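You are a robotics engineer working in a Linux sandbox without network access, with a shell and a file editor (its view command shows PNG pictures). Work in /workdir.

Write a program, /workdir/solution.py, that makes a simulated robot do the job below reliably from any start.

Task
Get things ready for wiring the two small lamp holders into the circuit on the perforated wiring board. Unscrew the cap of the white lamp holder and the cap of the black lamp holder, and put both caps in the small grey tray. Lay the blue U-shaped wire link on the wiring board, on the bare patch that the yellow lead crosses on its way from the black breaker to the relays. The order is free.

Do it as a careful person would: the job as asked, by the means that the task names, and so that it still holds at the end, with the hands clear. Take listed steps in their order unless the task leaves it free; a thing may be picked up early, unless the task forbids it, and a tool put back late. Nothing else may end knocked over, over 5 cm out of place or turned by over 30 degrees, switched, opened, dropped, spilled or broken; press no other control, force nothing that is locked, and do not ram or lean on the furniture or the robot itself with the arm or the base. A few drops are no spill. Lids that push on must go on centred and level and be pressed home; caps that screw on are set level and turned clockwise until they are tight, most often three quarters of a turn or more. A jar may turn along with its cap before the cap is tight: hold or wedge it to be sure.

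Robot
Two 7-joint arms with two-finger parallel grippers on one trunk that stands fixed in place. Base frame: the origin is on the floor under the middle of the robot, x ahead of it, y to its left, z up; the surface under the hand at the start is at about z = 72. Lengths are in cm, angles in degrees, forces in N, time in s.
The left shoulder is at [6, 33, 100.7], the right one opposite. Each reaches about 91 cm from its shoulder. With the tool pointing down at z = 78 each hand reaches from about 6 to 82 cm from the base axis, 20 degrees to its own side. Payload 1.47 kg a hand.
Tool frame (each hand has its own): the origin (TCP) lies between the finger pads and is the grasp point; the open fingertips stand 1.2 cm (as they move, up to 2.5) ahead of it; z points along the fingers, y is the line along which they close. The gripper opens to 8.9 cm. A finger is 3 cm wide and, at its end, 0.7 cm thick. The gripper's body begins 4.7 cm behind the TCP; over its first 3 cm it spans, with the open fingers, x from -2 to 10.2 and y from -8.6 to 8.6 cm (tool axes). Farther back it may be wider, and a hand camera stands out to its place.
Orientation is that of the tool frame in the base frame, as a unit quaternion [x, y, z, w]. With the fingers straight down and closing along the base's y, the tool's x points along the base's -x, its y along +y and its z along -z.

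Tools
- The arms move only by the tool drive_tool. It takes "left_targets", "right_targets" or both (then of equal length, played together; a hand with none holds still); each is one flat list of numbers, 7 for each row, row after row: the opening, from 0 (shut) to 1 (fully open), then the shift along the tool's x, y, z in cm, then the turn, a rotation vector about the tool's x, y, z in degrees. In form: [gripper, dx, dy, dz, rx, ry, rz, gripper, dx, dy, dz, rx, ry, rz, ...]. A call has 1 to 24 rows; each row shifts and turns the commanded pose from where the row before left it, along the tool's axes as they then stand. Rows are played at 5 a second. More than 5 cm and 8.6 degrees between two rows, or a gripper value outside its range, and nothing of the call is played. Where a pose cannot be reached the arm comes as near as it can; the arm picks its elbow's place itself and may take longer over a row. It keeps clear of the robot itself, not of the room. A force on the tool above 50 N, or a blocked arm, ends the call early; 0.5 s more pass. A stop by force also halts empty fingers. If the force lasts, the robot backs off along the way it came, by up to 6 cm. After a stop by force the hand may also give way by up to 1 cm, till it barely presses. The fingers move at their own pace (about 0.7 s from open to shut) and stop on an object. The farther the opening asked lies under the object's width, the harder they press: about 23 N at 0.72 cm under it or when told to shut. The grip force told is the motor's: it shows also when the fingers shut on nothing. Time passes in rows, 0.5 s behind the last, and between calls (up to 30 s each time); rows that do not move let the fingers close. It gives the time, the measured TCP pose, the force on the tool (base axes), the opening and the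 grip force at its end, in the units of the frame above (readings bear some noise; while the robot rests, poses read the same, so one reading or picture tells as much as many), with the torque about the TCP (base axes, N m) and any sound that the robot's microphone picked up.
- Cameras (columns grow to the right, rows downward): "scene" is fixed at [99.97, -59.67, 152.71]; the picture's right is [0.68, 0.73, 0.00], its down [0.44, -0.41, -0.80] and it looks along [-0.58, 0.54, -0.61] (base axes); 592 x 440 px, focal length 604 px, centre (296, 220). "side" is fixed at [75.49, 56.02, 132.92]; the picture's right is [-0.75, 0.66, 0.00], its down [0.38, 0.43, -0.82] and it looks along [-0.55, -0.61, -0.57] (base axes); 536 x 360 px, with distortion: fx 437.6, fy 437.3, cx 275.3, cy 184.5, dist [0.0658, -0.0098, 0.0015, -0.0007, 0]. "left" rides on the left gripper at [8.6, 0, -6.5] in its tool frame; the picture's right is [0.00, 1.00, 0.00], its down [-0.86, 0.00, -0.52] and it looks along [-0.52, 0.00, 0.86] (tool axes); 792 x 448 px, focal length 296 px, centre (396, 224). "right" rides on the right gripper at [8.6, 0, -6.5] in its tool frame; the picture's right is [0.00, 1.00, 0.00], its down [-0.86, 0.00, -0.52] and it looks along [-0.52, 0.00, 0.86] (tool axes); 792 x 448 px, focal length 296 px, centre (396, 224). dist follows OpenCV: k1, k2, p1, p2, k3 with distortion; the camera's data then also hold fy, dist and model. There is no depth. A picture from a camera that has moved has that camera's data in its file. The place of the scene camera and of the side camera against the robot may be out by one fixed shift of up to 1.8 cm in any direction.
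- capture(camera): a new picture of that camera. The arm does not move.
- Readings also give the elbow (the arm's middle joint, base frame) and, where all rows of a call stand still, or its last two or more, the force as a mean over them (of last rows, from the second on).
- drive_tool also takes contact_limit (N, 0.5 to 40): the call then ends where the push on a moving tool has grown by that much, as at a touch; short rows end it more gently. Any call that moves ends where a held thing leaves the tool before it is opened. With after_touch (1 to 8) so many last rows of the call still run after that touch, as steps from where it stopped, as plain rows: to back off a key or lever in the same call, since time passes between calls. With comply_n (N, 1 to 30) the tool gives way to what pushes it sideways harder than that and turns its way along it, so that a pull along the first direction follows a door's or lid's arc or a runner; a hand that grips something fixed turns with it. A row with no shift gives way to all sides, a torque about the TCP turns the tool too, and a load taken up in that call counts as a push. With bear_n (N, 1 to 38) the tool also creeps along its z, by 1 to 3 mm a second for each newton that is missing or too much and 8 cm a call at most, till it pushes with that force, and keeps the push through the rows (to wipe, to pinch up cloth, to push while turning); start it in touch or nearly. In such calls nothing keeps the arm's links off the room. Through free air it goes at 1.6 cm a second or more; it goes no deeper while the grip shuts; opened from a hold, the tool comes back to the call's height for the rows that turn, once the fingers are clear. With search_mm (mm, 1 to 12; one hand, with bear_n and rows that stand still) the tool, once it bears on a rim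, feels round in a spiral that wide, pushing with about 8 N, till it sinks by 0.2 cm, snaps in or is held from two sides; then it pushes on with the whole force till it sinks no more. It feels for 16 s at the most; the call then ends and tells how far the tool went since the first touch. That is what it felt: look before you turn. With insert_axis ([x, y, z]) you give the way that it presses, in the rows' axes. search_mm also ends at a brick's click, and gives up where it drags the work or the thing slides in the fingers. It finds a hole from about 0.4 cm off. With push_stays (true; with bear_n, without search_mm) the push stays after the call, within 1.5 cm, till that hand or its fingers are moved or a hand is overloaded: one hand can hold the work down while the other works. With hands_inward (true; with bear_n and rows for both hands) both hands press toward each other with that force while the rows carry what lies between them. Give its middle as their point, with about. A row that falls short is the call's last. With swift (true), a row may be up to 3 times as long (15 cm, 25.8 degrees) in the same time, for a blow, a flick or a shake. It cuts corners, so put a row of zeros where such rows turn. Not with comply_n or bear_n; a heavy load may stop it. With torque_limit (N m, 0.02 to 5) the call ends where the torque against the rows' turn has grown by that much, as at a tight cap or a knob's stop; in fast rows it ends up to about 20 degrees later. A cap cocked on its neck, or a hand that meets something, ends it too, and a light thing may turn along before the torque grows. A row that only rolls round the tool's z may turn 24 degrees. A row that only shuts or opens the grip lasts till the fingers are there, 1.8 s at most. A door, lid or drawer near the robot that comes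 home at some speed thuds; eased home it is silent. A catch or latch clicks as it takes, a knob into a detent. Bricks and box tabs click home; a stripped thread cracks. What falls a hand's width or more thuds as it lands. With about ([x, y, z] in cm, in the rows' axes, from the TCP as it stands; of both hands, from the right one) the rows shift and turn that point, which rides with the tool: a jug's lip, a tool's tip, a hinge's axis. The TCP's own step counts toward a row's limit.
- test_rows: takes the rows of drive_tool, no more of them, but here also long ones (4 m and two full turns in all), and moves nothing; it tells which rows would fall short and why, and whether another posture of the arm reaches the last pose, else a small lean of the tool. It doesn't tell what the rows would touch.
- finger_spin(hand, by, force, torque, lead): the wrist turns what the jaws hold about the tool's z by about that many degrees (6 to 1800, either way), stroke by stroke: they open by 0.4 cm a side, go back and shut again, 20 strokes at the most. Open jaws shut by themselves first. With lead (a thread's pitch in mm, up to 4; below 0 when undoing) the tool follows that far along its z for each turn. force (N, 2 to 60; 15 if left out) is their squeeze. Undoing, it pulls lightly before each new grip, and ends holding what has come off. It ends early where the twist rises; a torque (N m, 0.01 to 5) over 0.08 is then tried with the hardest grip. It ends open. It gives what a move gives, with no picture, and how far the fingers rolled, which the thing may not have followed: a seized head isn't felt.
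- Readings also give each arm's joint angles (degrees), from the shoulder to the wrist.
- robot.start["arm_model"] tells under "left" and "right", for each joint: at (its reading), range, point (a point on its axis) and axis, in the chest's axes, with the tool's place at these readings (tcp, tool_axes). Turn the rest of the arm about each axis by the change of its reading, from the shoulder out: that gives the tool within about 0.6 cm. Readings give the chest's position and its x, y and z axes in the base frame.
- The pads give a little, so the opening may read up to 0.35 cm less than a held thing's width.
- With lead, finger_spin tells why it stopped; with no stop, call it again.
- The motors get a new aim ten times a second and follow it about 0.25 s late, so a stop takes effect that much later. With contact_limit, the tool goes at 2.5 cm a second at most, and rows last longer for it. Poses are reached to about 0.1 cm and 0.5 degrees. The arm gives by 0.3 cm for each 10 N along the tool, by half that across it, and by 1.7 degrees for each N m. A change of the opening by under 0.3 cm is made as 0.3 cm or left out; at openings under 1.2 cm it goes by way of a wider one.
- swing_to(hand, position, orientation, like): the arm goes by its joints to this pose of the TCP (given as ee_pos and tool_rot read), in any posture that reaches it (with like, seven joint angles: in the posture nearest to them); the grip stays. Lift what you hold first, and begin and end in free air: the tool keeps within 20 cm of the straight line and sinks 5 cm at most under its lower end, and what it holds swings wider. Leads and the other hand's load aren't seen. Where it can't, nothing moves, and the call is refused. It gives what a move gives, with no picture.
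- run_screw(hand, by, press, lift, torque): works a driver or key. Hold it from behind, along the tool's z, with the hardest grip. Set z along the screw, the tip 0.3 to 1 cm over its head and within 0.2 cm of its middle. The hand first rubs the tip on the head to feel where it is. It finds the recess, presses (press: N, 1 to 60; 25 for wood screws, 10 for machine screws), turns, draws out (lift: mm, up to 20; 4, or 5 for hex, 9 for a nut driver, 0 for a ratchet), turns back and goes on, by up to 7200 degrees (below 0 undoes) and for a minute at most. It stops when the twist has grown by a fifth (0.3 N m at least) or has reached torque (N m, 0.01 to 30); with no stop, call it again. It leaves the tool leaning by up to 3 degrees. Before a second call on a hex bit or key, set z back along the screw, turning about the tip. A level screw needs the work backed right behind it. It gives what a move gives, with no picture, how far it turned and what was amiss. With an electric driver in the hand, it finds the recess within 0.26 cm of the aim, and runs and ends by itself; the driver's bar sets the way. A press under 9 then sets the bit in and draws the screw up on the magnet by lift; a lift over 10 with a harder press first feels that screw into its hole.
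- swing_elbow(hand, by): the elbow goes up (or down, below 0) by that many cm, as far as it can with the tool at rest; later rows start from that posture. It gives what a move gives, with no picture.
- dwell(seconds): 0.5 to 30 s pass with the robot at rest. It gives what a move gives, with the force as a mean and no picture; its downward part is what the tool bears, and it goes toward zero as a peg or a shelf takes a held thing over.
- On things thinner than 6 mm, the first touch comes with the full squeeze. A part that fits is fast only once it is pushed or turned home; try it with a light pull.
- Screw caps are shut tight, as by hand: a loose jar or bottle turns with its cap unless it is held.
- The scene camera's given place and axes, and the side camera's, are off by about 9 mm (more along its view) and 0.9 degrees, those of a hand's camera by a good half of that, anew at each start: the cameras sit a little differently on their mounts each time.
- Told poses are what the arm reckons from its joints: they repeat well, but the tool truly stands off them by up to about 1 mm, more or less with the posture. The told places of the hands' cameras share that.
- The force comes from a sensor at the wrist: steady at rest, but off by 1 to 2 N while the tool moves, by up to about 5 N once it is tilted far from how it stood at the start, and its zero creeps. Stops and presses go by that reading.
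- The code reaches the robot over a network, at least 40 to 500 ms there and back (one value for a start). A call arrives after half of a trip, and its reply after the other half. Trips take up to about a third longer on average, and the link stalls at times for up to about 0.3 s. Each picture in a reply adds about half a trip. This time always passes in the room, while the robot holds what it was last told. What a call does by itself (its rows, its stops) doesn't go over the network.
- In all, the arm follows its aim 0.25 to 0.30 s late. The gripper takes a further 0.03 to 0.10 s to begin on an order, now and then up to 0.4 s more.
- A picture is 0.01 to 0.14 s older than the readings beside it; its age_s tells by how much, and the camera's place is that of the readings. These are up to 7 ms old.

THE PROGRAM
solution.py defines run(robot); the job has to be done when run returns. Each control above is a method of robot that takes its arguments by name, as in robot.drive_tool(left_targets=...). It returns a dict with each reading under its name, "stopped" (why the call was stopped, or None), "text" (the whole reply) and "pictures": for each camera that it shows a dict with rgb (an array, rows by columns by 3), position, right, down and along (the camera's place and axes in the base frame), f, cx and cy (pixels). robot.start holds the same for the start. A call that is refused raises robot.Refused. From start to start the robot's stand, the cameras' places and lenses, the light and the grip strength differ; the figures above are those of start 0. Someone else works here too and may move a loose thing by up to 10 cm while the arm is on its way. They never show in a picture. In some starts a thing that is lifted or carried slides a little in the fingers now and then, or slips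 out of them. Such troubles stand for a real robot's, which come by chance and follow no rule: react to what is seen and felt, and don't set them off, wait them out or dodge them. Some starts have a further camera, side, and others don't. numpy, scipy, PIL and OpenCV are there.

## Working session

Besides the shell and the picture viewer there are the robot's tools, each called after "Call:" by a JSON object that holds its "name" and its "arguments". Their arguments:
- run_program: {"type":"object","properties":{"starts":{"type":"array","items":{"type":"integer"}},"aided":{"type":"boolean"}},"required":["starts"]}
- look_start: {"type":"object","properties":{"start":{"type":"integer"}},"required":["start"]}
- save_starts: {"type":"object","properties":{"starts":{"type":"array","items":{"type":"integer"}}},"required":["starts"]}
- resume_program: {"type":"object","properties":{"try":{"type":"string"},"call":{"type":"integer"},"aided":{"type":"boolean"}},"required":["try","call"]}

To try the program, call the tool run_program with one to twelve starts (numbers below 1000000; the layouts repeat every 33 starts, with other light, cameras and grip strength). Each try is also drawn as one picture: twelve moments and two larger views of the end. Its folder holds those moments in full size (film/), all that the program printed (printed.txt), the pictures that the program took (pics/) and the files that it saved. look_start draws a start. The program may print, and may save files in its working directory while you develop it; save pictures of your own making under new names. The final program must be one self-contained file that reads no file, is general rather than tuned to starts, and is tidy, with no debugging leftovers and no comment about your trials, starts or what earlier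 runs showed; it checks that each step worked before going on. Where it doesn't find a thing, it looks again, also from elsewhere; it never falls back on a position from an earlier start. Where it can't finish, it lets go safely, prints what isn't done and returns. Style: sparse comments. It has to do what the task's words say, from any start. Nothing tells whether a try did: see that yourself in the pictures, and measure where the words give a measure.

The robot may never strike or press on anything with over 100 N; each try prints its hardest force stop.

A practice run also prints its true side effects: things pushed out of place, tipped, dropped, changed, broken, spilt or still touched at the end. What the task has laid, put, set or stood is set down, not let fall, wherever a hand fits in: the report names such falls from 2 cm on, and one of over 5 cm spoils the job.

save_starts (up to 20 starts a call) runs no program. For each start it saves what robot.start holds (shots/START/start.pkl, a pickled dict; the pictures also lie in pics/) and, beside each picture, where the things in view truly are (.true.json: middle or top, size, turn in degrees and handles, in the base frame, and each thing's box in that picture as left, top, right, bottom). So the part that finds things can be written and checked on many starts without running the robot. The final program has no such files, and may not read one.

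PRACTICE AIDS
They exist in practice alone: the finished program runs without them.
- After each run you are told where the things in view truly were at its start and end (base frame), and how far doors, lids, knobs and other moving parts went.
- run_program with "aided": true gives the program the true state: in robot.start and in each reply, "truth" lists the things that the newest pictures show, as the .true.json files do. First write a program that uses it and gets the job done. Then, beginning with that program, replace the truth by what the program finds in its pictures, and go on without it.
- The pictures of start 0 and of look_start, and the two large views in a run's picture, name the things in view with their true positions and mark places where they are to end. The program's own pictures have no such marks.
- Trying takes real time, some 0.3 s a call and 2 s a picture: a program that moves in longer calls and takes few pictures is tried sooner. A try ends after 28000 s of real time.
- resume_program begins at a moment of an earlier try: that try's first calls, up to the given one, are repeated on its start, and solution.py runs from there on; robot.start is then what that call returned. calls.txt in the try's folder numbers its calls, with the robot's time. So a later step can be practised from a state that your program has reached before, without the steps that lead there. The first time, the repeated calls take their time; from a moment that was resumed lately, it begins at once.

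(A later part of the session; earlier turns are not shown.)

```bash
cd /workdir; cat > dev/mont.py <<'E'
import cv2,numpy as np,sys
def mont(files,out,cols=2,scale=1.0,crop=None):
    ims=[]
    for f in files:
        im=cv2.imread(f) if isinstance(f,str) else f
        if crop: im=im[crop[1]:crop[3],crop[0]:crop[2]]
        im=cv2.resize(im,None,fx=scale,fy=scale,interpolation=cv2.INTER_CUBIC if scale>1 else cv2.INTER_AREA)
        ims.append(im)
    h=max(i.shape[0] for i in ims);w=max(i.shape[1] for i in ims)
    rows=(len(ims)+cols-1)//cols
    M=np.zeros((rows*h,cols*w,3),np.uint8)
    for k,i in enumerate(ims):
        r,c=divmod(k,cols);M[r*h:r*h+i.shape[0],c*w:c*w+i.shape[1]]=i
    cv2.imwrite(out,M)
if __name__=='__main__':
    out=sys.argv[1];cols=int(sys.argv[2]);scale=float(sys.argv[3])
    mont(sys.argv[4:],out,cols,scale)
E
python3 dev/mont.py viz/a.png 3 1 shots/{1,2,3,4,5,7}/pics/000_scene.png
python3 dev/mont.py viz/b.png 2 1 shots/{1,2,3}/pics/000_{right,left}.png
python3 - <<'E'
import json,glob
T={}
for s in [20,24,22,26,18,13]:
    for f in glob.glob(f'shots/{s}/pics/*.true.json'):
        for t in json.load(open(f))['things']:
            if s!=13 or t['name'] not in T: T[t['name']]=t
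for n,t in T.items():
    t.pop('box',None); print(t)
E
```

```text
{'name': 'blue wire link', 'centre': [32.3, 3.0, 72.1], 'size': [3.3, 1.6, 0.3], 'yaw': 0.0, 'tilt': 0, 'foot_top_z': [72.0, 72.3]}
{'name': 'free corner of the practice board', 'top': [46.5, -20.0, 73.6], 'size': [7.0, 9.0], 'yaw': -90.0}
{'name': 'white lamp holder', 'centre': [40.0, 25.0, 73.7], 'size': [3.9, 3.7, 3.5], 'yaw': -90.0, 'tilt': 0, 'foot_top_z': [72.0, 75.5]}
{'name': 'black lamp holder', 'centre': [45.0, 0.0, 73.7], 'size': [3.9, 3.7, 3.5], 'yaw': -90.0, 'tilt': 0, 'foot_top_z': [72.0, 75.5]}
{'name': 'white holder cap', 'centre': [40.0, 25.0, 76.8], 'size': [3.5, 3.3, 2.7], 'yaw': -90.0, 'tilt': 0, 'foot_top_z': [75.5, 78.2]}
{'name': 'white charging cable', 'centre': [50.1, 34.9, 74.9], 'corners': [[54.1, 47.0, 81.6], [54.1, 47.0, 81.6], [50.5, 17.3, 72.2], [50.5, 17.3, 72.2]], 'top_z': 82.9}
{'name': 'charging cable plug', 'centre': [50.8, 16.1, 72.3], 'size': [2.5, 1.0, 0.6], 'yaw': -78.0, 'tilt': 0, 'foot_top_z': [72.0, 72.5]}
{'name': 'narrow yellow wire link', 'centre': [43.1, 15.1, 72.5], 'size': [3.3, 1.6, 0.3], 'yaw': 56.0, 'tilt': 0, 'foot_top_z': [72.4, 72.7]}
{'name': 'narrow black wire link', 'centre': [38.0, 15.2, 72.5], 'size': [3.3, 1.6, 0.3], 'yaw': 33.0, 'tilt': 0, 'foot_top_z': [72.4, 72.7]}
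{'name': 'wide orange wire link', 'centre': [43.9, 9.9, 72.5], 'size': [3.3, 1.8, 0.3], 'yaw': 125.0, 'tilt': 0, 'foot_top_z': [72.4, 72.7]}
{'name': 'grey link tray', 'centre': [38.0, 13.0, 73.1], 'size': [17.0, 12.0, 2.2], 'yaw': 0.0, 'tilt': 0, 'foot_top_z': [72.0, 74.2]}
{'name': 'empty blister pack', 'centre': [60.3, 34.2, 72.5], 'size': [19.1, 7.2, 1.1], 'yaw': -28.0, 'tilt': 0, 'foot_top_z': [72.0, 73.1]}
{'name': 'yellow feed lead', 'centre': [42.0, -18.6, 77.0], 'corners': [[45.8, -24.9, 79.6], [38.8, -13.0, 74.8], [37.2, -14.2, 74.5], [44.2, -25.5, 79.6]], 'top_z': 79.6}
{'name': 'breaker lever', 'centre': [38.1, -19.4, 76.9], 'moves': 'turns', 'axis': [1.0, 0.03, 0.0], 'pivot': [38.1, -19.7, 76.2], 'now': -22.0, 'shut_open': [-22.0, 22.0]}
{'name': 'wide grey wire link', 'centre': [38.6, 9.8, 72.5], 'size': [3.3, 1.8, 0.3], 'yaw': 102.0, 'tilt': 0, 'foot_top_z': [72.4, 72.7]}
{'name': 'first relay dial cover', 'centre': [49.3, -25.3, 81.4], 'moves': 'turns', 'axis': [0.05, 1.0, 0.0], 'pivot': [50.5, -25.4, 81.4], 'now': -0.0, 'shut_open': [0.0, 110.0]}
{'name': 'narrow red wire link', 'centre': [32.9, 15.5, 72.5], 'size': [3.3, 1.6, 0.3], 'yaw': 10.0, 'tilt': 0, 'foot_top_z': [72.4, 72.7]}
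{'name': 'wide white wire link', 'centre': [33.4, 9.8, 72.5], 'size': [3.3, 1.8, 0.3], 'yaw': 79.0, 'tilt': 0, 'foot_top_z': [72.4, 72.7]}
{'name': 'first relay current dial', 'centre': [49.5, -25.3, 81.1], 'moves': 'turns', 'axis': [0.0, 0.0, -1.0], 'pivot': [49.5, -25.3, 81.3], 'now': 0.0, 'shut_open': [0.0, 126.0]}
{'name': 'first relay test button', 'centre': [49.5, -26.7, 81.4], 'moves': 'slides', 'axis': [0.0, 0.0, -1.0], 'now': -0.0, 'shut_open': [0.0, 0.2]}
{'name': 'feed lead relay end', 'centre': [47.0, -25.0, 79.6], 'size': [2.5, 0.3, 0.4], 'yaw': -3.0, 'tilt': 0, 'foot_top_z': [79.4, 79.8]}
{'name': 'first relay reset button', 'centre': [48.9, -27.9, 81.2], 'moves': 'slides', 'axis': [0.0, 0.0, -1.0], 'now': -0.0, 'shut_open': [0.0, 0.2]}
{'name': 'breaker rear line screw', 'centre': [38.8, -16.8, 75.1], 'moves': 'turns', 'axis': [0.0, 0.0, 1.0], 'pivot': [38.8, -16.8, 75.4], 'now': 0.0, 'shut_open': [0.0, 540.0]}
{'name': 'second relay dial cover', 'centre': [49.1, -30.0, 81.4], 'moves': 'turns', 'axis': [0.05, 1.0, 0.0], 'pivot': [50.2, -30.1, 81.4], 'now': -0.0, 'shut_open': [0.0, 110.0]}
{'name': 'second relay current dial', 'centre': [49.2, -30.1, 81.1], 'moves': 'turns', 'axis': [0.0, 0.0, -1.0], 'pivot': [49.2, -30.1, 81.3], 'now': 63.0, 'shut_open': [0.0, 126.0]}
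{'name': 'black holder cap', 'centre': [45.0, 0.0, 76.8], 'size': [3.5, 3.3, 2.7], 'yaw': -90.0, 'tilt': 0, 'foot_top_z': [75.5, 78.2]}
{'name': 'breaker front line screw', 'centre': [37.2, -16.8, 75.1], 'moves': 'turns', 'axis': [0.0, 0.0, 1.0], 'pivot': [37.2, -16.8, 75.4], 'now': 0.0, 'shut_open': [0.0, 540.0]}
{'name': 'second relay test button', 'centre': [49.3, -31.4, 81.4], 'moves': 'slides', 'axis': [0.0, 0.0, -1.0], 'now': -0.0, 'shut_open': [0.0, 0.2]}
{'name': 'feed lead breaker end', 'centre': [37.2, -16.0, 74.5], 'size': [2.5, 0.3, 0.4], 'yaw': -89.0, 'tilt': 0, 'foot_top_z': [74.3, 74.7]}
```

View /workdir/viz/a.png

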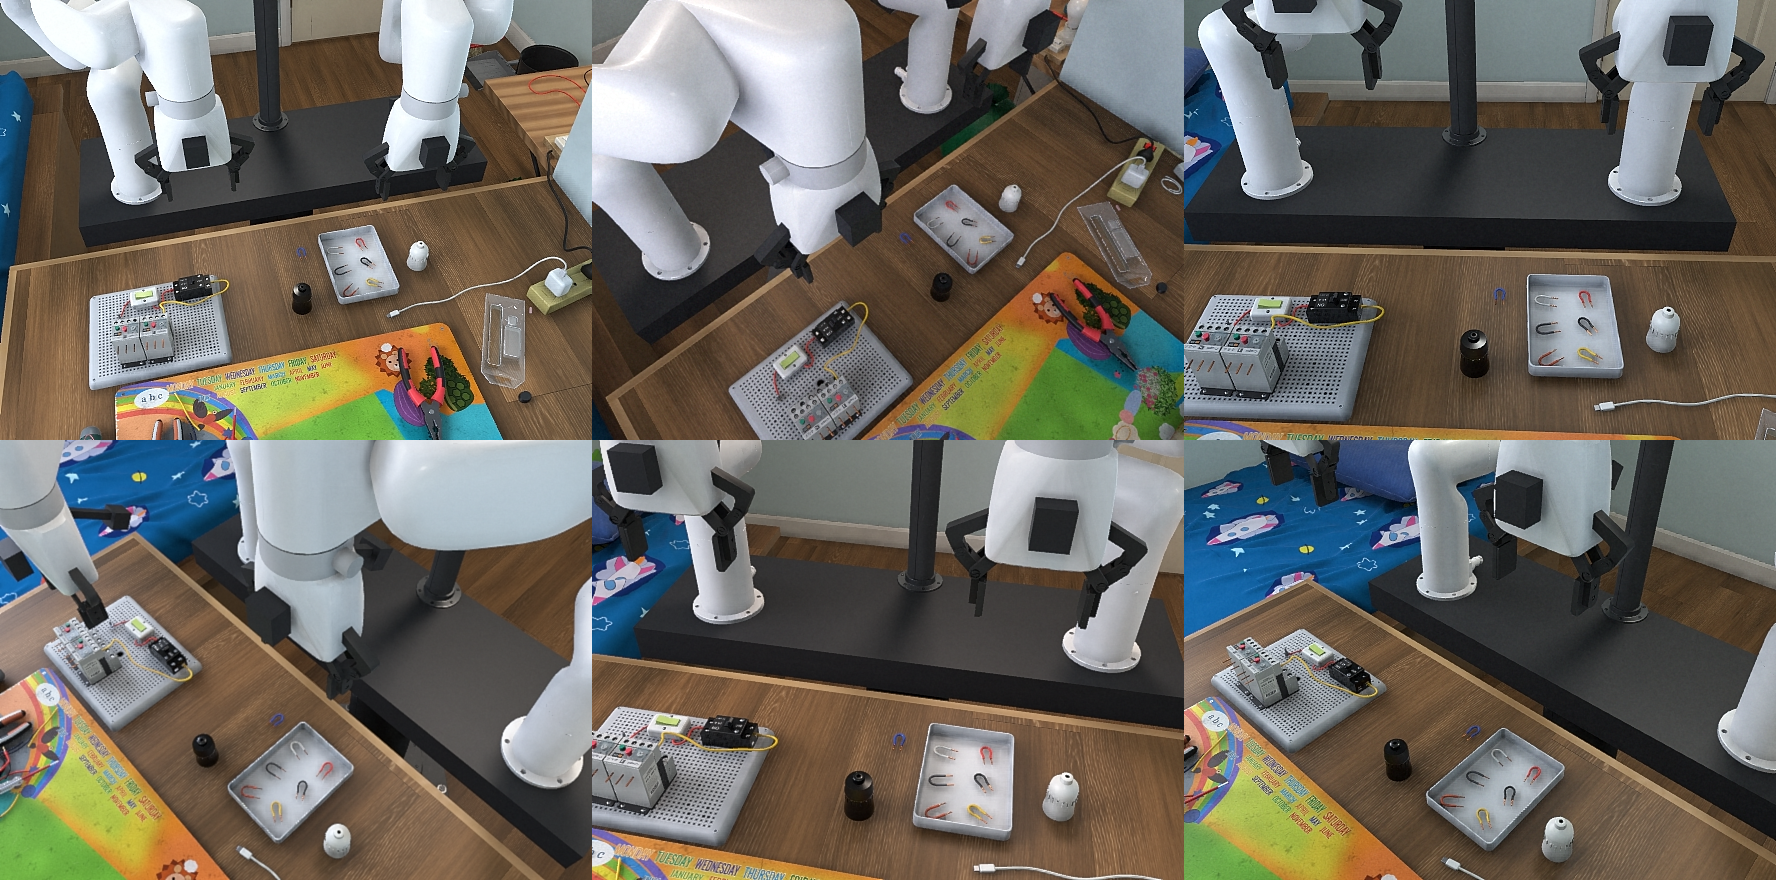

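View /workdir/viz/b.png

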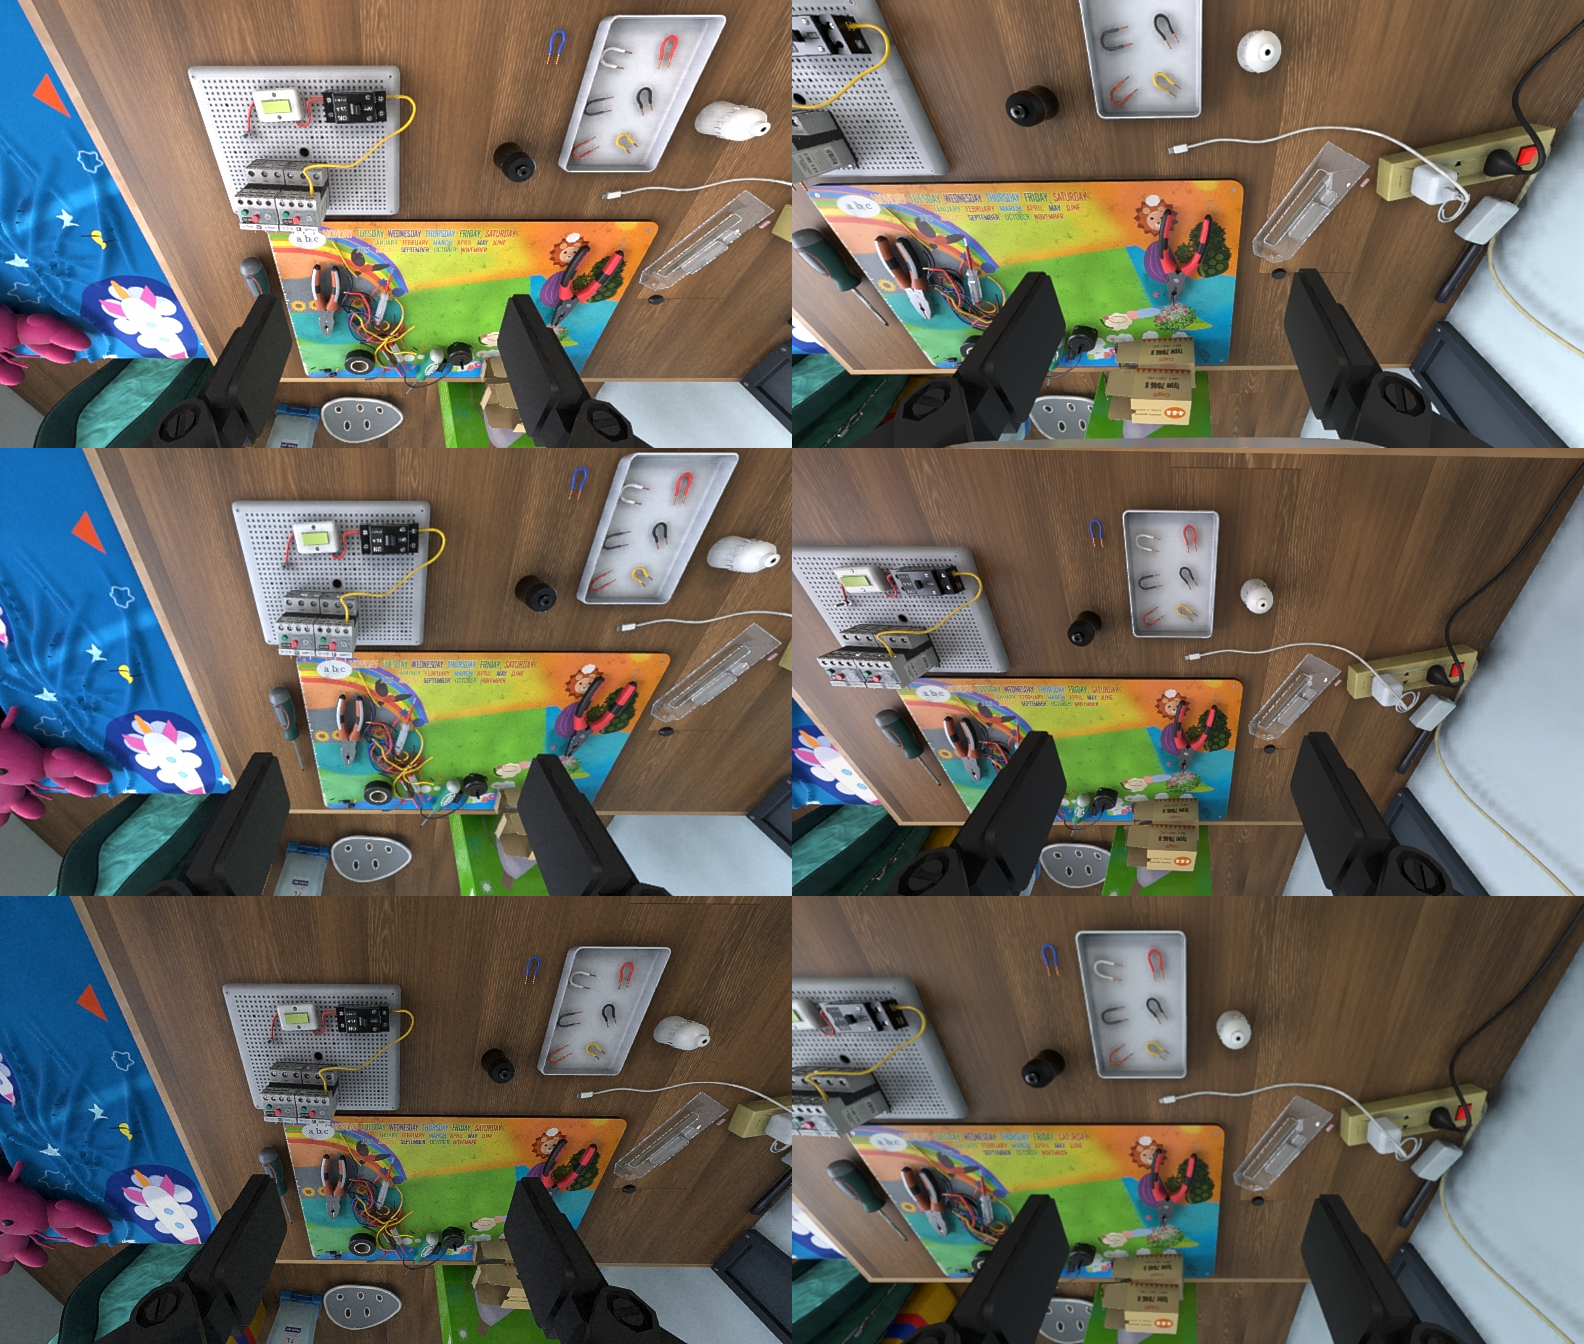

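```bash
cd /workdir; cat > dev/base.py <<'E'
import numpy as np, cv2
from scipy.spatial.transform import Rotation as Rot

def unit(v):
    v=np.asarray(v,float); return v/np.linalg.norm(v)
def frame(heading,tilt):
    """heading: where the camera side / fingers point (deg); tilt: below horizontal"""
    h,t=np.radians([heading,tilt]); u=np.array([np.cos(h),np.sin(h),0]); up=np.array([0,0,1.])
    z=np.cos(t)*u-np.sin(t)*up; x=np.sin(t)*u+np.cos(t)*up
    return np.column_stack([x,np.cross(z,x),z])
class R_:
    def __init__(s,robot):
        s.r=robot; s.last=robot.start; s.grip={'left':1.0,'right':1.0}; s.n=0; s.T={}
        s.note(robot.start)
        for h in s.grip:
            if s.last[h+'_gripper_width']<8.6: s.grip[h]=max(0,(s.last[h+'_gripper_width']-(0.8 if s.last[h+'_grip_force']>5 else 0))/8.9)
    def note(s,o):
        if 'left_ee_pos' in o: s.last=o
        for t in o.get('truth',[]) or []: s.T[t['name']]=t
        return o
    def pose(s,h):
        return np.array(s.last[h+'_ee_pos']),Rot.from_quat(s.last[h+'_tool_rot']).as_matrix()
    def rows(s,h,p,R=None,g=None,step=3.0,astep=8.0):
        p0,R0=s.pose(h); R=R0 if R is None else R; p=p0 if p is None else np.array(p,float)
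        g=s.grip[h] if g is None else g
        rv=Rot.from_matrix(R0.T@R).as_rotvec(degrees=True)
        n=max(1,int(np.ceil(max(np.linalg.norm(p-p0)/step,np.linalg.norm(rv)/astep))))
        out=[];Rc=R0;dR=Rot.from_rotvec(rv/n,degrees=True).as_matrix()
        for i in range(n):
            out.append([g,*(Rc.T@(p-p0)/n),*(rv/n)]);Rc=Rc@dR
        return out
    def drive(s,h,rows,show=False,**k):
        for i in range(0,len(rows),24):
            o=s.note(s.r.drive_tool(**{h+'_targets':[float(v) for r in rows[i:i+24] for v in r]},**k))
            s.grip[h]=rows[-1][0]
            if show or o['stopped']: print(o['text'])
            if o['stopped']: break
        return o
    def move(s,h,p,R=None,g=None,step=3.0,show=False,**k):
        o=s.drive(h,s.rows(h,p,R,g,step),show,**k)
        q,Q=s.pose(h)
        print('move',h,np.round(p,2) if p is not None else None,'->',q,'ang err',None if R is None else round(np.degrees(Rot.from_matrix(Q.T@R).magnitude()),2),'F',o[h+'_contact_force'],'w',o[h+'_gripper_width'],o[h+'_joint angles'],list(o['pictures']))
        return o
    def test(s,h,p,R=None,g=None):
        rows=s.rows(h,p,R,g,step=4.9,astep=8.5)
        if len(rows)>24: rows=s.rows(h,p,R,g,step=20,astep=20)
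        o=s.r.test_rows(**{h+'_targets':[float(v) for r in rows for v in r]})
        return o
    def swing(s,h,p,R,like=None):
        k={} if like is None else {'like':[float(v) for v in like]}
        o=s.note(s.r.swing_to(hand=h,position=[float(v) for v in p],orientation=[float(v) for v in Rot.from_matrix(R).as_quat()],**k))
        print('swing',h,p,'->',o[h+'_ee_pos'],o[h+'_joint angles'],o['stopped'])
        return o
    def cap(s,c):
        o=s.note(s.r.capture(camera=c)); return o['pictures'][c]
E
cat > dev/e1.py <<'E'
def run(robot):
    r=R_(robot)
    print([k for k in dir(robot) if not k.startswith('_')])
    B=np.array(r.T['black lamp holder']['centre']);W=np.array(r.T['white lamp holder']['centre'])
    D=frame(180,90)
    o=r.move('right',[B[0]+3,B[1],88],D,show=True)
    print(o.keys())
    o=robot.capture(camera='right');print(o.keys(),o['text'])
    r.move('left',[W[0]+3,W[1],88],D)
    r.cap('left')
    o=r.test('left',[B[0],B[1]+5,80],D);print(o)
    r.move('right',[B[0],B[1],82],D)
    r.cap('right')
    r.move('right',[B[0],B[1],78.0],D,g=0.6)
    r.cap('right');r.cap('scene');r.cap('side')
    r.move('right',None,D,g=0.0,show=True)
    r.cap('right');r.cap('scene')
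    for i in range(2):
        o=r.note(robot.finger_spin(hand='right',by=-360,force=20,lead=-1.5));print(o['text'])
        r.cap('right');print(r.T['black lamp holder'],r.T.get('black holder cap'))
    r.move('right',None,None,g=0.6)
    r.move('right',[B[0],B[1],90],None)
    r.cap('right')
E
cat > dev/mk.sh <<'E'
#!/bin/bash
cd /workdir; cat "$@" > solution.py
E
chmod +x dev/mk.sh; dev/mk.sh dev/base.py dev/e1.py
```

```text
(no output)
```

Call:
{"name": "run_program", "arguments": {"starts": [0], "aided": true}}

```text
start 0: the program ran to its end; ended at 51 s after 21 calls; force stops 0; side effects: none; picture: runs/003_start0/film.png
truly, at the start (base frame, cm): blue wire link middle [32.3, 8.0, 72.1], turned 0.0 degrees; free corner of the practice board top [46.5, -15.0, 73.6], turned -90.0 degrees; white lamp holder middle [40.0, 30.0, 73.7], turned -90.0 degrees; black lamp holder middle [45.0, 5.0, 73.7], turned -90.0 degrees; first relay dial cover middle [49.3, -20.3, 81.4], turned to -0.0 degrees (shut 0.0, open 110.0); first relay current dial middle [49.5, -20.4, 81.1], turned to 0.0 degrees (shut 0.0, open 126.0); first relay test button middle [49.5, -21.7, 81.4], slid to -0.0 (shut 0.0, open 0.2); first relay reset button middle [48.9, -22.9, 81.2], slid to -0.0 (shut 0.0, open 0.2); feed lead relay end middle [47.0, -20.0, 79.6], turned -3.0 degrees; second relay dial cover middle [49.1, -25.0, 81.4], turned to -0.0 degrees (shut 0.0, open 110.0); second relay current dial middle [49.2, -25.1, 81.1], turned to 63.0 degrees (shut 0.0, open 126.0); second relay test button middle [49.3, -26.4, 81.4], slid to -0.0 (shut 0.0, open 0.2); second relay reset button middle [48.6, -27.6, 81.2], slid to -0.0 (shut 0.0, open 0.2);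 yellow feed lead middle [42.0, -13.7, 77.0]; breaker lever middle [38.1, -14.4, 76.9], turned to -22.0 degrees (shut -22.0, open 22.0); white holder cap middle [40.0, 30.0, 76.8], turned -90.0 degrees
truly, at the end (base frame, cm): blue wire link middle [32.3, 8.0, 72.1], turned 0.0 degrees; free corner of the practice board top [46.5, -15.0, 73.6], turned -90.0 degrees; white lamp holder middle [40.0, 30.0, 73.7], turned -90.0 degrees; black lamp holder middle [45.4, 4.5, 73.7], turned -40.0 degrees; white holder cap middle [40.0, 30.0, 76.8], turned -90.0 degrees; black holder cap middle [45.4, 4.5, 76.8], turned -40.0 degrees; white charging cable middle [50.1, 39.9, 74.9]; narrow yellow wire link middle [43.1, 20.0, 72.5], turned 56.0 degrees; narrow black wire link middle [38.0, 20.2, 72.5], turned 33.0 degrees; charging cable plug middle [50.8, 21.1, 72.3], turned -78.0 degrees; wide orange wire link middle [43.9, 14.9, 72.5], turned 125.0 degrees; grey link tray middle [38.0, 18.0, 73.1], turned 0.0 degrees; wide grey wire link middle [38.6, 14.8, 72.5], turned 102.0 degrees; narrow red wire link middle [32.9, 20.5, 72.5], turned 10.0 degrees; yellow feed lead middle [42.0, -13.7, 77.0]; wide white wire link middle [33.4, 14.8, 72.5], turned 79.0 degrees
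truly, parts that move: first relay dial cover turns from 0 (shut) to 110 (open) degrees: -0 at the start, -0 to -0 on the way, -0 at the end; first relay current dial turns from 0 (shut) to 126 (open) degrees: 0 at the start, 0 to 0 on the way, 0 at the end; first relay test button slides from 0 (shut) to 2 (open) mm: -0 at the start, -0 to -0 on the way, -0 at the end; first relay reset button slides from 0 (shut) to 2 (open) mm: -0 at the start, -0 to -0 on the way, -0 at the end; second relay dial cover turns from 0 (shut) to 110 (open) degrees: -0 at the start, -0 to -0 on the way, -0 at the end; second relay current dial turns from 0 (shut) to 126 (open) degrees: 63 at the start, 63 to 63 on the way, 63 at the end; second relay test button slides from 0 (shut) to 2 (open) mm: -0 at the start, -0 to -0 on the way, -0 at the end; second relay reset button slides from 0 (shut) to 2 (open) mm: -0 at the start, -0 to -0 on the way, -0 at the end
0.3, -0.3, -0.2] w 3.51 [68.3, 32.0, -26.0, 109.9, 19.8, 42.5, -149.0] []
t: 29.2
left_ee_pos: [42.95, 30.02, 88.04]
left_tool_rot: [-0.001, 1.0, 0.0, 0.0]
left_contact_force: [-0.2, 0.1, 0.1]
left_wrist_torque: [-0.03, -0.02, 0.0]
left_gripper_width: 8.87
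left_grip_force: 0.0
left_joint angles: [85.9, -50.3, -73.9, 140.6, -52.3, 69.0, -134.8]
left_elbow: [9.51, 54.9, 120.61]
right_ee_pos: [45.11, 4.89, 78.68]
right_tool_rot: [-0.422, 0.907, -0.001, 0.002]
right_contact_force: [0.1, -0.1, -0.7]
right_wrist_torque: [0.01, 0.01, 0.0]
right_gripper_width: 3.51
right_grip_force: 23.4
right_joint angles: [20.0, 31.0, 26.1, 110.3, -19.8, 42.9, -172.4]
right_elbow: [23.17, -24.3, 123.41]
chest position: [-0.01, 0.02, 100.71]
chest axes: [[1.0, 0.0, 0.0], [0.0, 1.0, 0.0], [0.0, 0.0, 1.0]]
fingers rolled: -230.0
strokes: 2
stopped: it has come off its thread and is still held
{'name': 'black lamp holder', 'centre': [45.1, 4.9, 74.3], 'size': [3.9, 3.7, 3.5], 'yaw': 140.0, 'tilt': 0, 'foot_top_z': [72.6, 76.1]} {'name': 'black holder cap', 'centre': [45.1, 4.9, 77.5], 'size': [3.5, 3.3, 2.7], 'yaw': 140.0, 'tilt': 0, 'foot_top_z': [76.1, 78.8]}
t: 47.3
left_ee_pos: [42.95, 30.02, 88.04]
left_tool_rot: [-0.001, 1.0, 0.0, 0.0]
left_contact_force: [-0.1, 0.2, 0.0]
left_wrist_torque: [-0.05, -0.02, -0.01]
left_gripper_width: 8.87
left_grip_force: 0.1
left_joint angles: [85.9, -50.2, -73.9, 140.6, -52.3, 69.0, -134.8]
left_elbow: [9.51, 54.9, 120.61]
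right_ee_pos: [45.16, 4.75, 79.23]
right_tool_rot: [-0.422, 0.907, -0.001, 0.001]
right_contact_force: [0.2, -0.1, -0.7]
right_wrist_torque: [0.0, 0.03, 0.0]
right_gripper_width: 3.51
right_grip_force: 23.0
right_joint angles: [14.4, 32.0, 32.3, 110.0, -24.1, 44.7, -169.7]
right_elbow: [24.02, -25.51, 123.2]
chest position: [-0.01, 0.02, 100.71]
chest axes: [[1.0, 0.0, 0.0], [0.0, 1.0, 0.0], [0.0, 0.0, 1.0]]
fingers rolled: -180.0
strokes: 2
stopped: it has come off its thread and is still held
{'name': 'black lamp holder', 'centre': [45.2, 4.6, 74.2], 'size': [3.9, 3.7, 3.5], 'yaw': -41.0, 'tilt': 1, 'foot_top_z': [72.5, 76.0]} {'name': 'black holder cap', 'centre': [45.1, 4.7, 77.4], 'size': [3.5, 3.3, 2.7], 'yaw': -41.0, 'tilt': 1, 'foot_top_z': [76.0, 78.7]}
move right None -> [45.15  4.74 79.33] ang err None F [0.2, -0.3, -0.4] w 5.28 [14.3, 31.9, 32.4, 109.9, -24.0, 44.8, -169.7] []
move right [45.  5. 90.] -> [44.98  4.95 89.96] ang err None F [0.1, -0.2, -0.2] w 5.28 [10.4, 21.9, 38.3, 105.3, -16.1, 58.1, -174.5] []
```

```bash
cd /workdir; ls -R runs/003_start0; cat runs/003_start0/calls.txt | cut -c1-300; head -c 7000 runs/003_start0/printed.txt
```

```text
runs/003_start0:
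calls.txt
film
film.png
pics
printed.txt
solution.py

runs/003_start0/film:
00_0s.png
01_5s.png
02_5s.png
03_9s.png
04_9s.png
05_11s.png
06_11s.png
07_29s.png
08_29s.png
09_47s.png
10_47s.png
11_51s.png

runs/003_start0/pics:
000_left.json
000_left.png
000_right.json
000_right.png
000_scene.json
000_scene.png
000_side.json
000_side.png
002_right.json
002_right.png
004_left.json
004_left.png
008_right.json
008_right.png
010_right.json
010_right.png
011_scene.json
011_scene.png
012_side.json
012_side.png
014_right.json
014_right.png
015_scene.json
015_scene.png
018_right.json
018_right.png
021_right.json
021_right.png
024_right.json
024_right.png
1 2.5 s drive_tool
2 2.7 s capture
3 4.8 s drive_tool
4 5.0 s capture
5 5.4 s test_rows
6 6.7 s drive_tool
7 6.9 s capture
8 8.2 s drive_tool
9 8.5 s capture
10 8.8 s capture
11 9.1 s capture
12 10.8 s drive_tool
13 11.0 s capture
14 11.3 s capture
15 29.2 s finger_spin
16 29.4 s capture
17 47.3 s finger_spin
18 47.5 s capture
19 48.8 s drive_tool
20 50.4 s drive_tool
21 50.6 s capture
['Refused', 'start']
t: 2.5
left_ee_pos: [43.52, 30.9, 103.25]
left_tool_rot: [0.0, 1.0, 0.0, 0.0]
left_contact_force: [-0.1, 0.1, 0.2]
left_wrist_torque: [0.0, -0.03, 0.0]
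left_gripper_width: 8.87
left_grip_force: 0.0
left_joint angles: [83.7, -49.5, -56.3, 123.1, -39.3, 90.0, -140.4]
left_elbow: [8.11, 53.71, 121.91]
right_ee_pos: [48.04, 4.99, 88.01]
right_tool_rot: [0.0, 1.0, -0.001, 0.001]
right_contact_force: [0.3, -0.1, 0.0]
right_wrist_torque: [0.02, 0.03, 0.0]
right_gripper_width: 8.87
right_grip_force: 0.1
right_joint angles: [67.5, 26.1, -29.5, 100.8, 14.8, 57.0, -147.6]
right_elbow: [14.9, -18.28, 124.99]
right joints allow a turn about the tool's z of: [350.0, -30.0]
chest position: [-0.01, 0.02, 100.71]
chest axes: [[1.0, 0.0, 0.0], [0.0, 1.0, 0.0], [0.0, 0.0, 1.0]]
move right [48.  5. 88.] -> [48.04  4.99 88.01] ang err 0.16 F [0.3, -0.1, 0.0] w 8.87 [67.5, 26.1, -29.5, 100.8, 14.8, 57.0, -147.6] []
dict_keys(['stopped', 'text', 't', 'left_ee_pos', 'left_tool_rot', 'left_contact_force', 'left_wrist_torque', 'left_gripper_width', 'left_grip_force', 'left_joint angles', 'left_elbow', 'right_ee_pos', 'right_tool_rot', 'right_contact_force', 'right_wrist_torque', 'right_gripper_width', 'right_grip_force', 'right_joint angles', 'right_elbow', "right joints allow a turn about the tool's z of", 'chest position', 'chest axes', 'truth', 'pictures'])
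dict_keys(['stopped', 'text', 'taken', 'truth', 'pictures']) taken
move left [43. 30. 88.] -> [42.95 30.   88.01] ang err 0.16 F [-0.3, 0.1, 0.0] w 8.87 [86.0, -50.2, -74.0, 140.6, -52.3, 69.0, -134.8] []
{'stopped': None, 'text': 'left hand would fall short: row 5 (row 5: the arm would meet the other arm; short by 3.5 cm and 0.0 degrees; no clear posture reaches the last pose from here; it does with the tool turned by [-15.0, 0.0, 0.0] degrees about the base axes)', 'left hand would fall short': 'row 5 (row 5: the arm would meet the other arm; short by 3.5 cm and 0.0 degrees; no clear posture reaches the last pose from here; it does with the tool turned by [-15.0, 0.0, 0.0] degrees about the base axes)', 'truth': [{'name': 'blue wire link', 'centre': [32.3, 8.0, 72.1], 'size': [3.3, 1.6, 0.3], 'yaw': 0.0, 'tilt': 0, 'foot_top_z': [72.0, 72.3]}, {'name': 'free corner of the practice board', 'top': [46.5, -15.0, 73.6], 'size': [7.0, 9.0], 'yaw': -90.0}, {'name': 'white lamp holder', 'centre': [40.0, 30.0, 73.7], 'size': [3.9, 3.7, 3.5], 'yaw': -90.0, 'tilt': 0, 'foot_top_z': [72.0, 75.5]}, {'name': 'black lamp holder', 'centre': [45.0, 5.0, 73.7], 'size': [3.9, 3.7, 3.5], 'yaw': -90.0, 'tilt': 0, 'foot_top_z': [72.0, 75.5]}, {'name': 'black holder cap', 'centre': [45.0, 5.0, 76.8], 'size': [3.5, 3.3, 2.7], 'yaw': -90.0, 'tilt': 0, 'foot_top_z': [75.5, 78.2]}, {'name': 'white holder cap', 'centre': [40.0, 30.0, 76.8], 'size': [3.5, 3.3, 2.7], 'yaw': -90.0, 'tilt': 0, 'foot_top_z': [75.5, 78.2]}, {'name': 'white charging cable', 'centre': [50.1, 39.9, 74.9], 'corners': [[54.1, 52.0, 81.6], [54.1, 52.0, 81.6], [50.5, 22.3, 72.2], [50.5, 22.3, 72.2]], 'top_z': 82.9}, {'name': 'wide orange wire link', 'centre': [43.9, 14.9, 72.5], 'size': [3.3, 1.8, 0.3], 'yaw': 125.0, 'tilt':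 0, 'foot_top_z': [72.4, 72.7]}, {'name': 'narrow yellow wire link', 'centre': [43.1, 20.0, 72.5], 'size': [3.3, 1.6, 0.3], 'yaw': 56.0, 'tilt': 0, 'foot_top_z': [72.4, 72.7]}, {'name': 'narrow black wire link', 'centre': [38.0, 20.2, 72.5], 'size': [3.3, 1.6, 0.3], 'yaw': 33.0, 'tilt': 0, 'foot_top_z': [72.4, 72.7]}, {'name': 'charging cable plug', 'centre': [50.8, 21.1, 72.3], 'size': [2.5, 1.0, 0.6], 'yaw': -78.0, 'tilt': 0, 'foot_top_z': [72.0, 72.5]}, {'name': 'grey link tray', 'centre': [38.0, 18.0, 73.1], 'size': [17.0, 12.0, 2.2], 'yaw': 0.0, 'tilt': 0, 'foot_top_z': [72.0, 74.2]}, {'name': 'wide grey wire link', 'centre': [38.6, 14.8, 72.5], 'size': [3.3, 1.8, 0.3], 'yaw': 102.0, 'tilt': 0, 'foot_top_z': [72.4, 72.7]}, {'name': 'narrow red wire link', 'centre': [32.9, 20.5, 72.5], 'size': [3.3, 1.6, 0.3], 'yaw': 10.0, 'tilt': 0, 'foot_top_z': [72.4, 72.7]}, {'name': 'yellow feed lead', 'centre': [42.0, -13.7, 77.0], 'corners': [[45.8, -19.9, 79.6], [38.8, -8.0, 74.8], [37.2, -9.2, 74.5], [44.2, -20.5, 79.6]], 'top_z': 79.6}, {'name': 'breaker rear line screw', 'centre': [38.8, -11.8, 75.1], 'moves': 'turns', 'axis': [0.0, 0.0, 1.0], 'pivot': [38.8, -11.8, 75.4], 'now': 0.0, 'shut_open': [0.0, 540.0]}], 'pictures': {}}
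move right [45.  5. 82.] -> [44.93  5.02 81.93] ang err 0.23 F [-0.2, -0.1, -0.2] w 8.87 [68.5, 27.3, -26.6, 109.4, 16.1, 47.0, -146.6] []
move right [45.  5. 78.] -> [45.02  5.05 78.  ] ang err 0.41 F [0.1, -0.1, -0.1] w 5.28 [67.8, 32.0, -25.6, 109.8, 20.5, 42.7, -149.7] []
t: 10.8
left_ee_pos: [42.95, 30.02, 88.04]
left_tool_rot: [-0.001, 1.0, 0.0, 0.0]
left_contact_force: [0.0, 0.1, 0.1]
left_wrist_torque: [-0.02, 0.0, 0.0]
left_gripper_width: 8.87
left_grip_force: 0.1
left_joint angles: [85.9, -50.3, -73.9, 140.6, -52.3, 69.0, -134.8]
left_elbow: [9.51, 54.9, 120.61]
right_ee_pos: [45.03, 5.03, 78.09]
right_tool_rot: [-0.001, 1.0, -0.002, 0.001]
right_contact_force: [0.3, -0.3, -0.2]
right_wrist_torque: [0.01, 0.01, 0.01]
right_gripper_width: 3.51
right_grip_force: 22.7
right_joint angles: [68.3, 32.0, -26.0, 109.9, 19.8, 42.5, -149.0]
right_elbow: [15.3, -15.71, 123.09]
right joints allow a turn about the tool's z of: [350.0, -70.0]
chest position: [-0.01, 0.02, 100.71]
chest axes: [[1.0, 0.0, 0.0], [0.0, 1.0, 0.0], [0.0, 0.0, 1.0]]
move right None -> [45.03  5.03 78.09] ang err 0.28 F [0.3, -0.3, -0.2] w 3.51 [68.3, 32.0, -26.0, 109.9, 19.8, 42.5, -149.0] []
t: 29.2
left_ee_pos: [42.95, 30.02, 88.04]
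left_tool_rot: [-0.001, 1.0, 0.0, 0.0]
left_contact_force: [-0.2, 0.1, 0.1]
left_wrist_torque: [-0.03, -0.02, 0.0]
left_gripper_width: 8.87
left_grip_force: 0.0
left_joint angles: [85.9, -50.3, -73.9, 140.6, -52.3, 69.0, -134.8]
left_elbow: [9.51, 54.9, 120.61]
right_ee_pos: [45.11, 4.89, 78.68]
right_tool_rot: [-0.422, 0.907, -0.001, 0.002]
right_contact_force: [0.1, -0.1, -0.7]
right_wrist_torque: [0.01, 0.01, 0.0]
right_gripper_width: 3.51
right_grip_force: 23.4
right_joint angles: [20.0, 31.0, 26.1, 110.3, -19.8, 42.9, -172.4]
right_elbow: [23.17, -24.3, 123.41]
chest position: [-0.01, 0.02, 100.71]
chest axes: [[1.0, 0.0, 0.0], [0.0, 1.0, 0.0], [0.0, 0.0, 1.0]]
fingers rolled: -230.0
strokes: 2
stopped: it has come off its thread and is still held
{'name': 'black lamp holder', 'centre': [45.1, 4.9, 74.3], 'size': [3.9, 3.7, 3.5], 'yaw': 140.0, 'tilt': 0, 'foot_top_z': [72.6, 76.1]} {'name': 'black holder cap', 'centre': [45.1, 4.9, 77.5], 'size': [3.5, 3.3, 2.7], 'yaw': 140.0, 'tilt': 0, 'foot_top_z': [76.1, 78.8]}
t: 47.3
left_ee_pos: [42.95, 30.02, 88.04]
left_tool_rot: [-0.001, 1.0, 0.0, 0.0]
left_contact_force: [-0.1, 0.2, 0.0]
left_wrist_torque: [-0.05, -0.02, -0.01]
left_gripper_width: 8.87
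left_grip_force: 0.1
left_joint angles: [85.9, -50.2, -73.9, 140.6, -52.3, 69.0, -134.8]
left_elbow: [9.51, 54.9, 120.61]
righ
```

View /workdir/runs/003_start0/film.png

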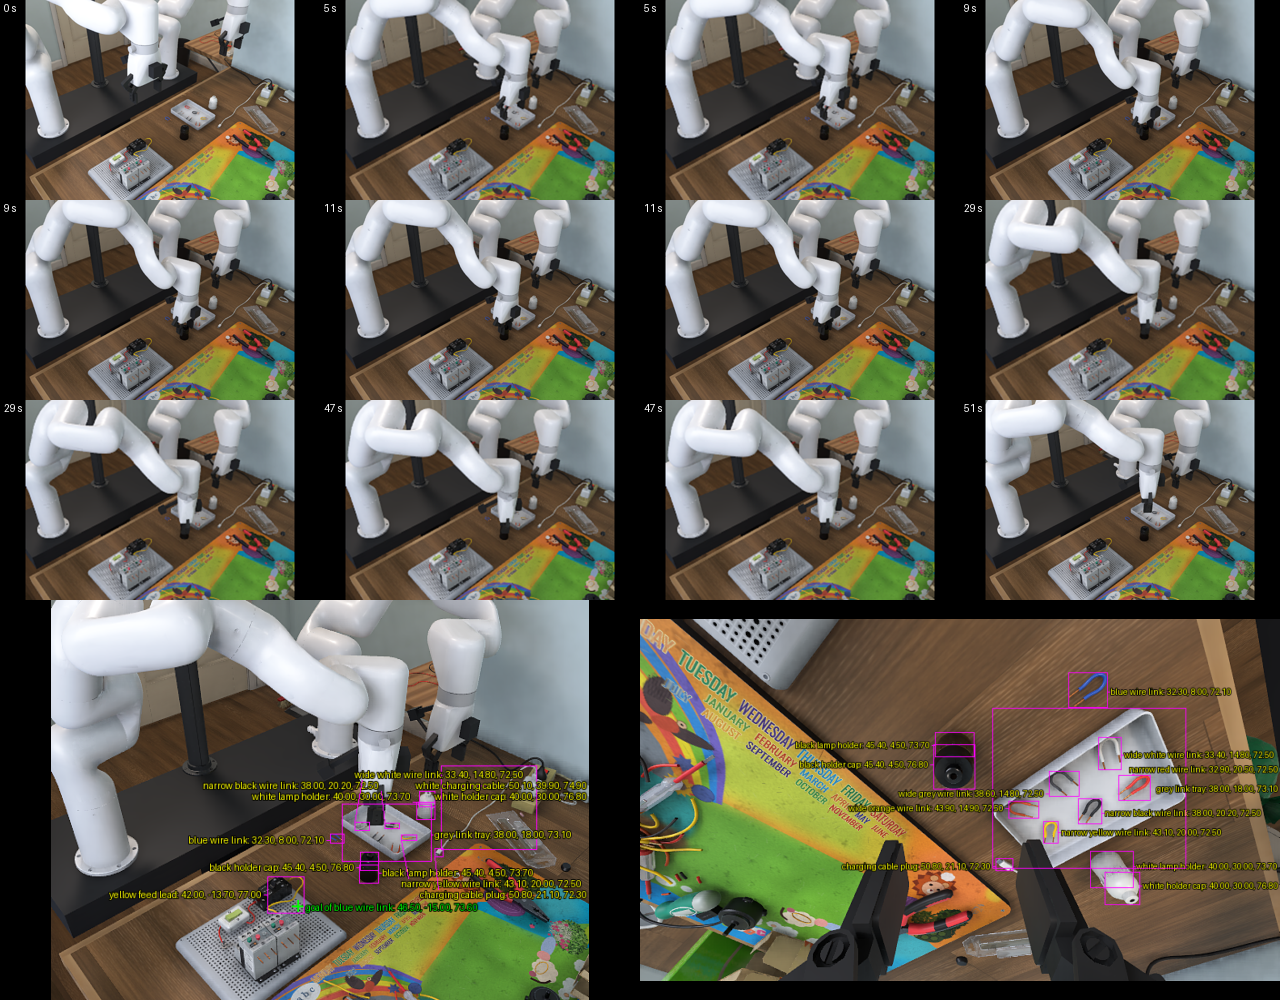

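```bash
cd /workdir; python3 dev/mont.py viz/a.png 2 1 runs/003_start0/pics/{002_right,004_left,008_right,010_right,014_right,024_right}.png;  python3 dev/mont.py viz/b.png 2 1.6 runs/003_start0/pics/{011_scene,012_side}.png shots/4/pics/000_scene.png shots/7/pics/000_side.png
```

```text
(no output)
```

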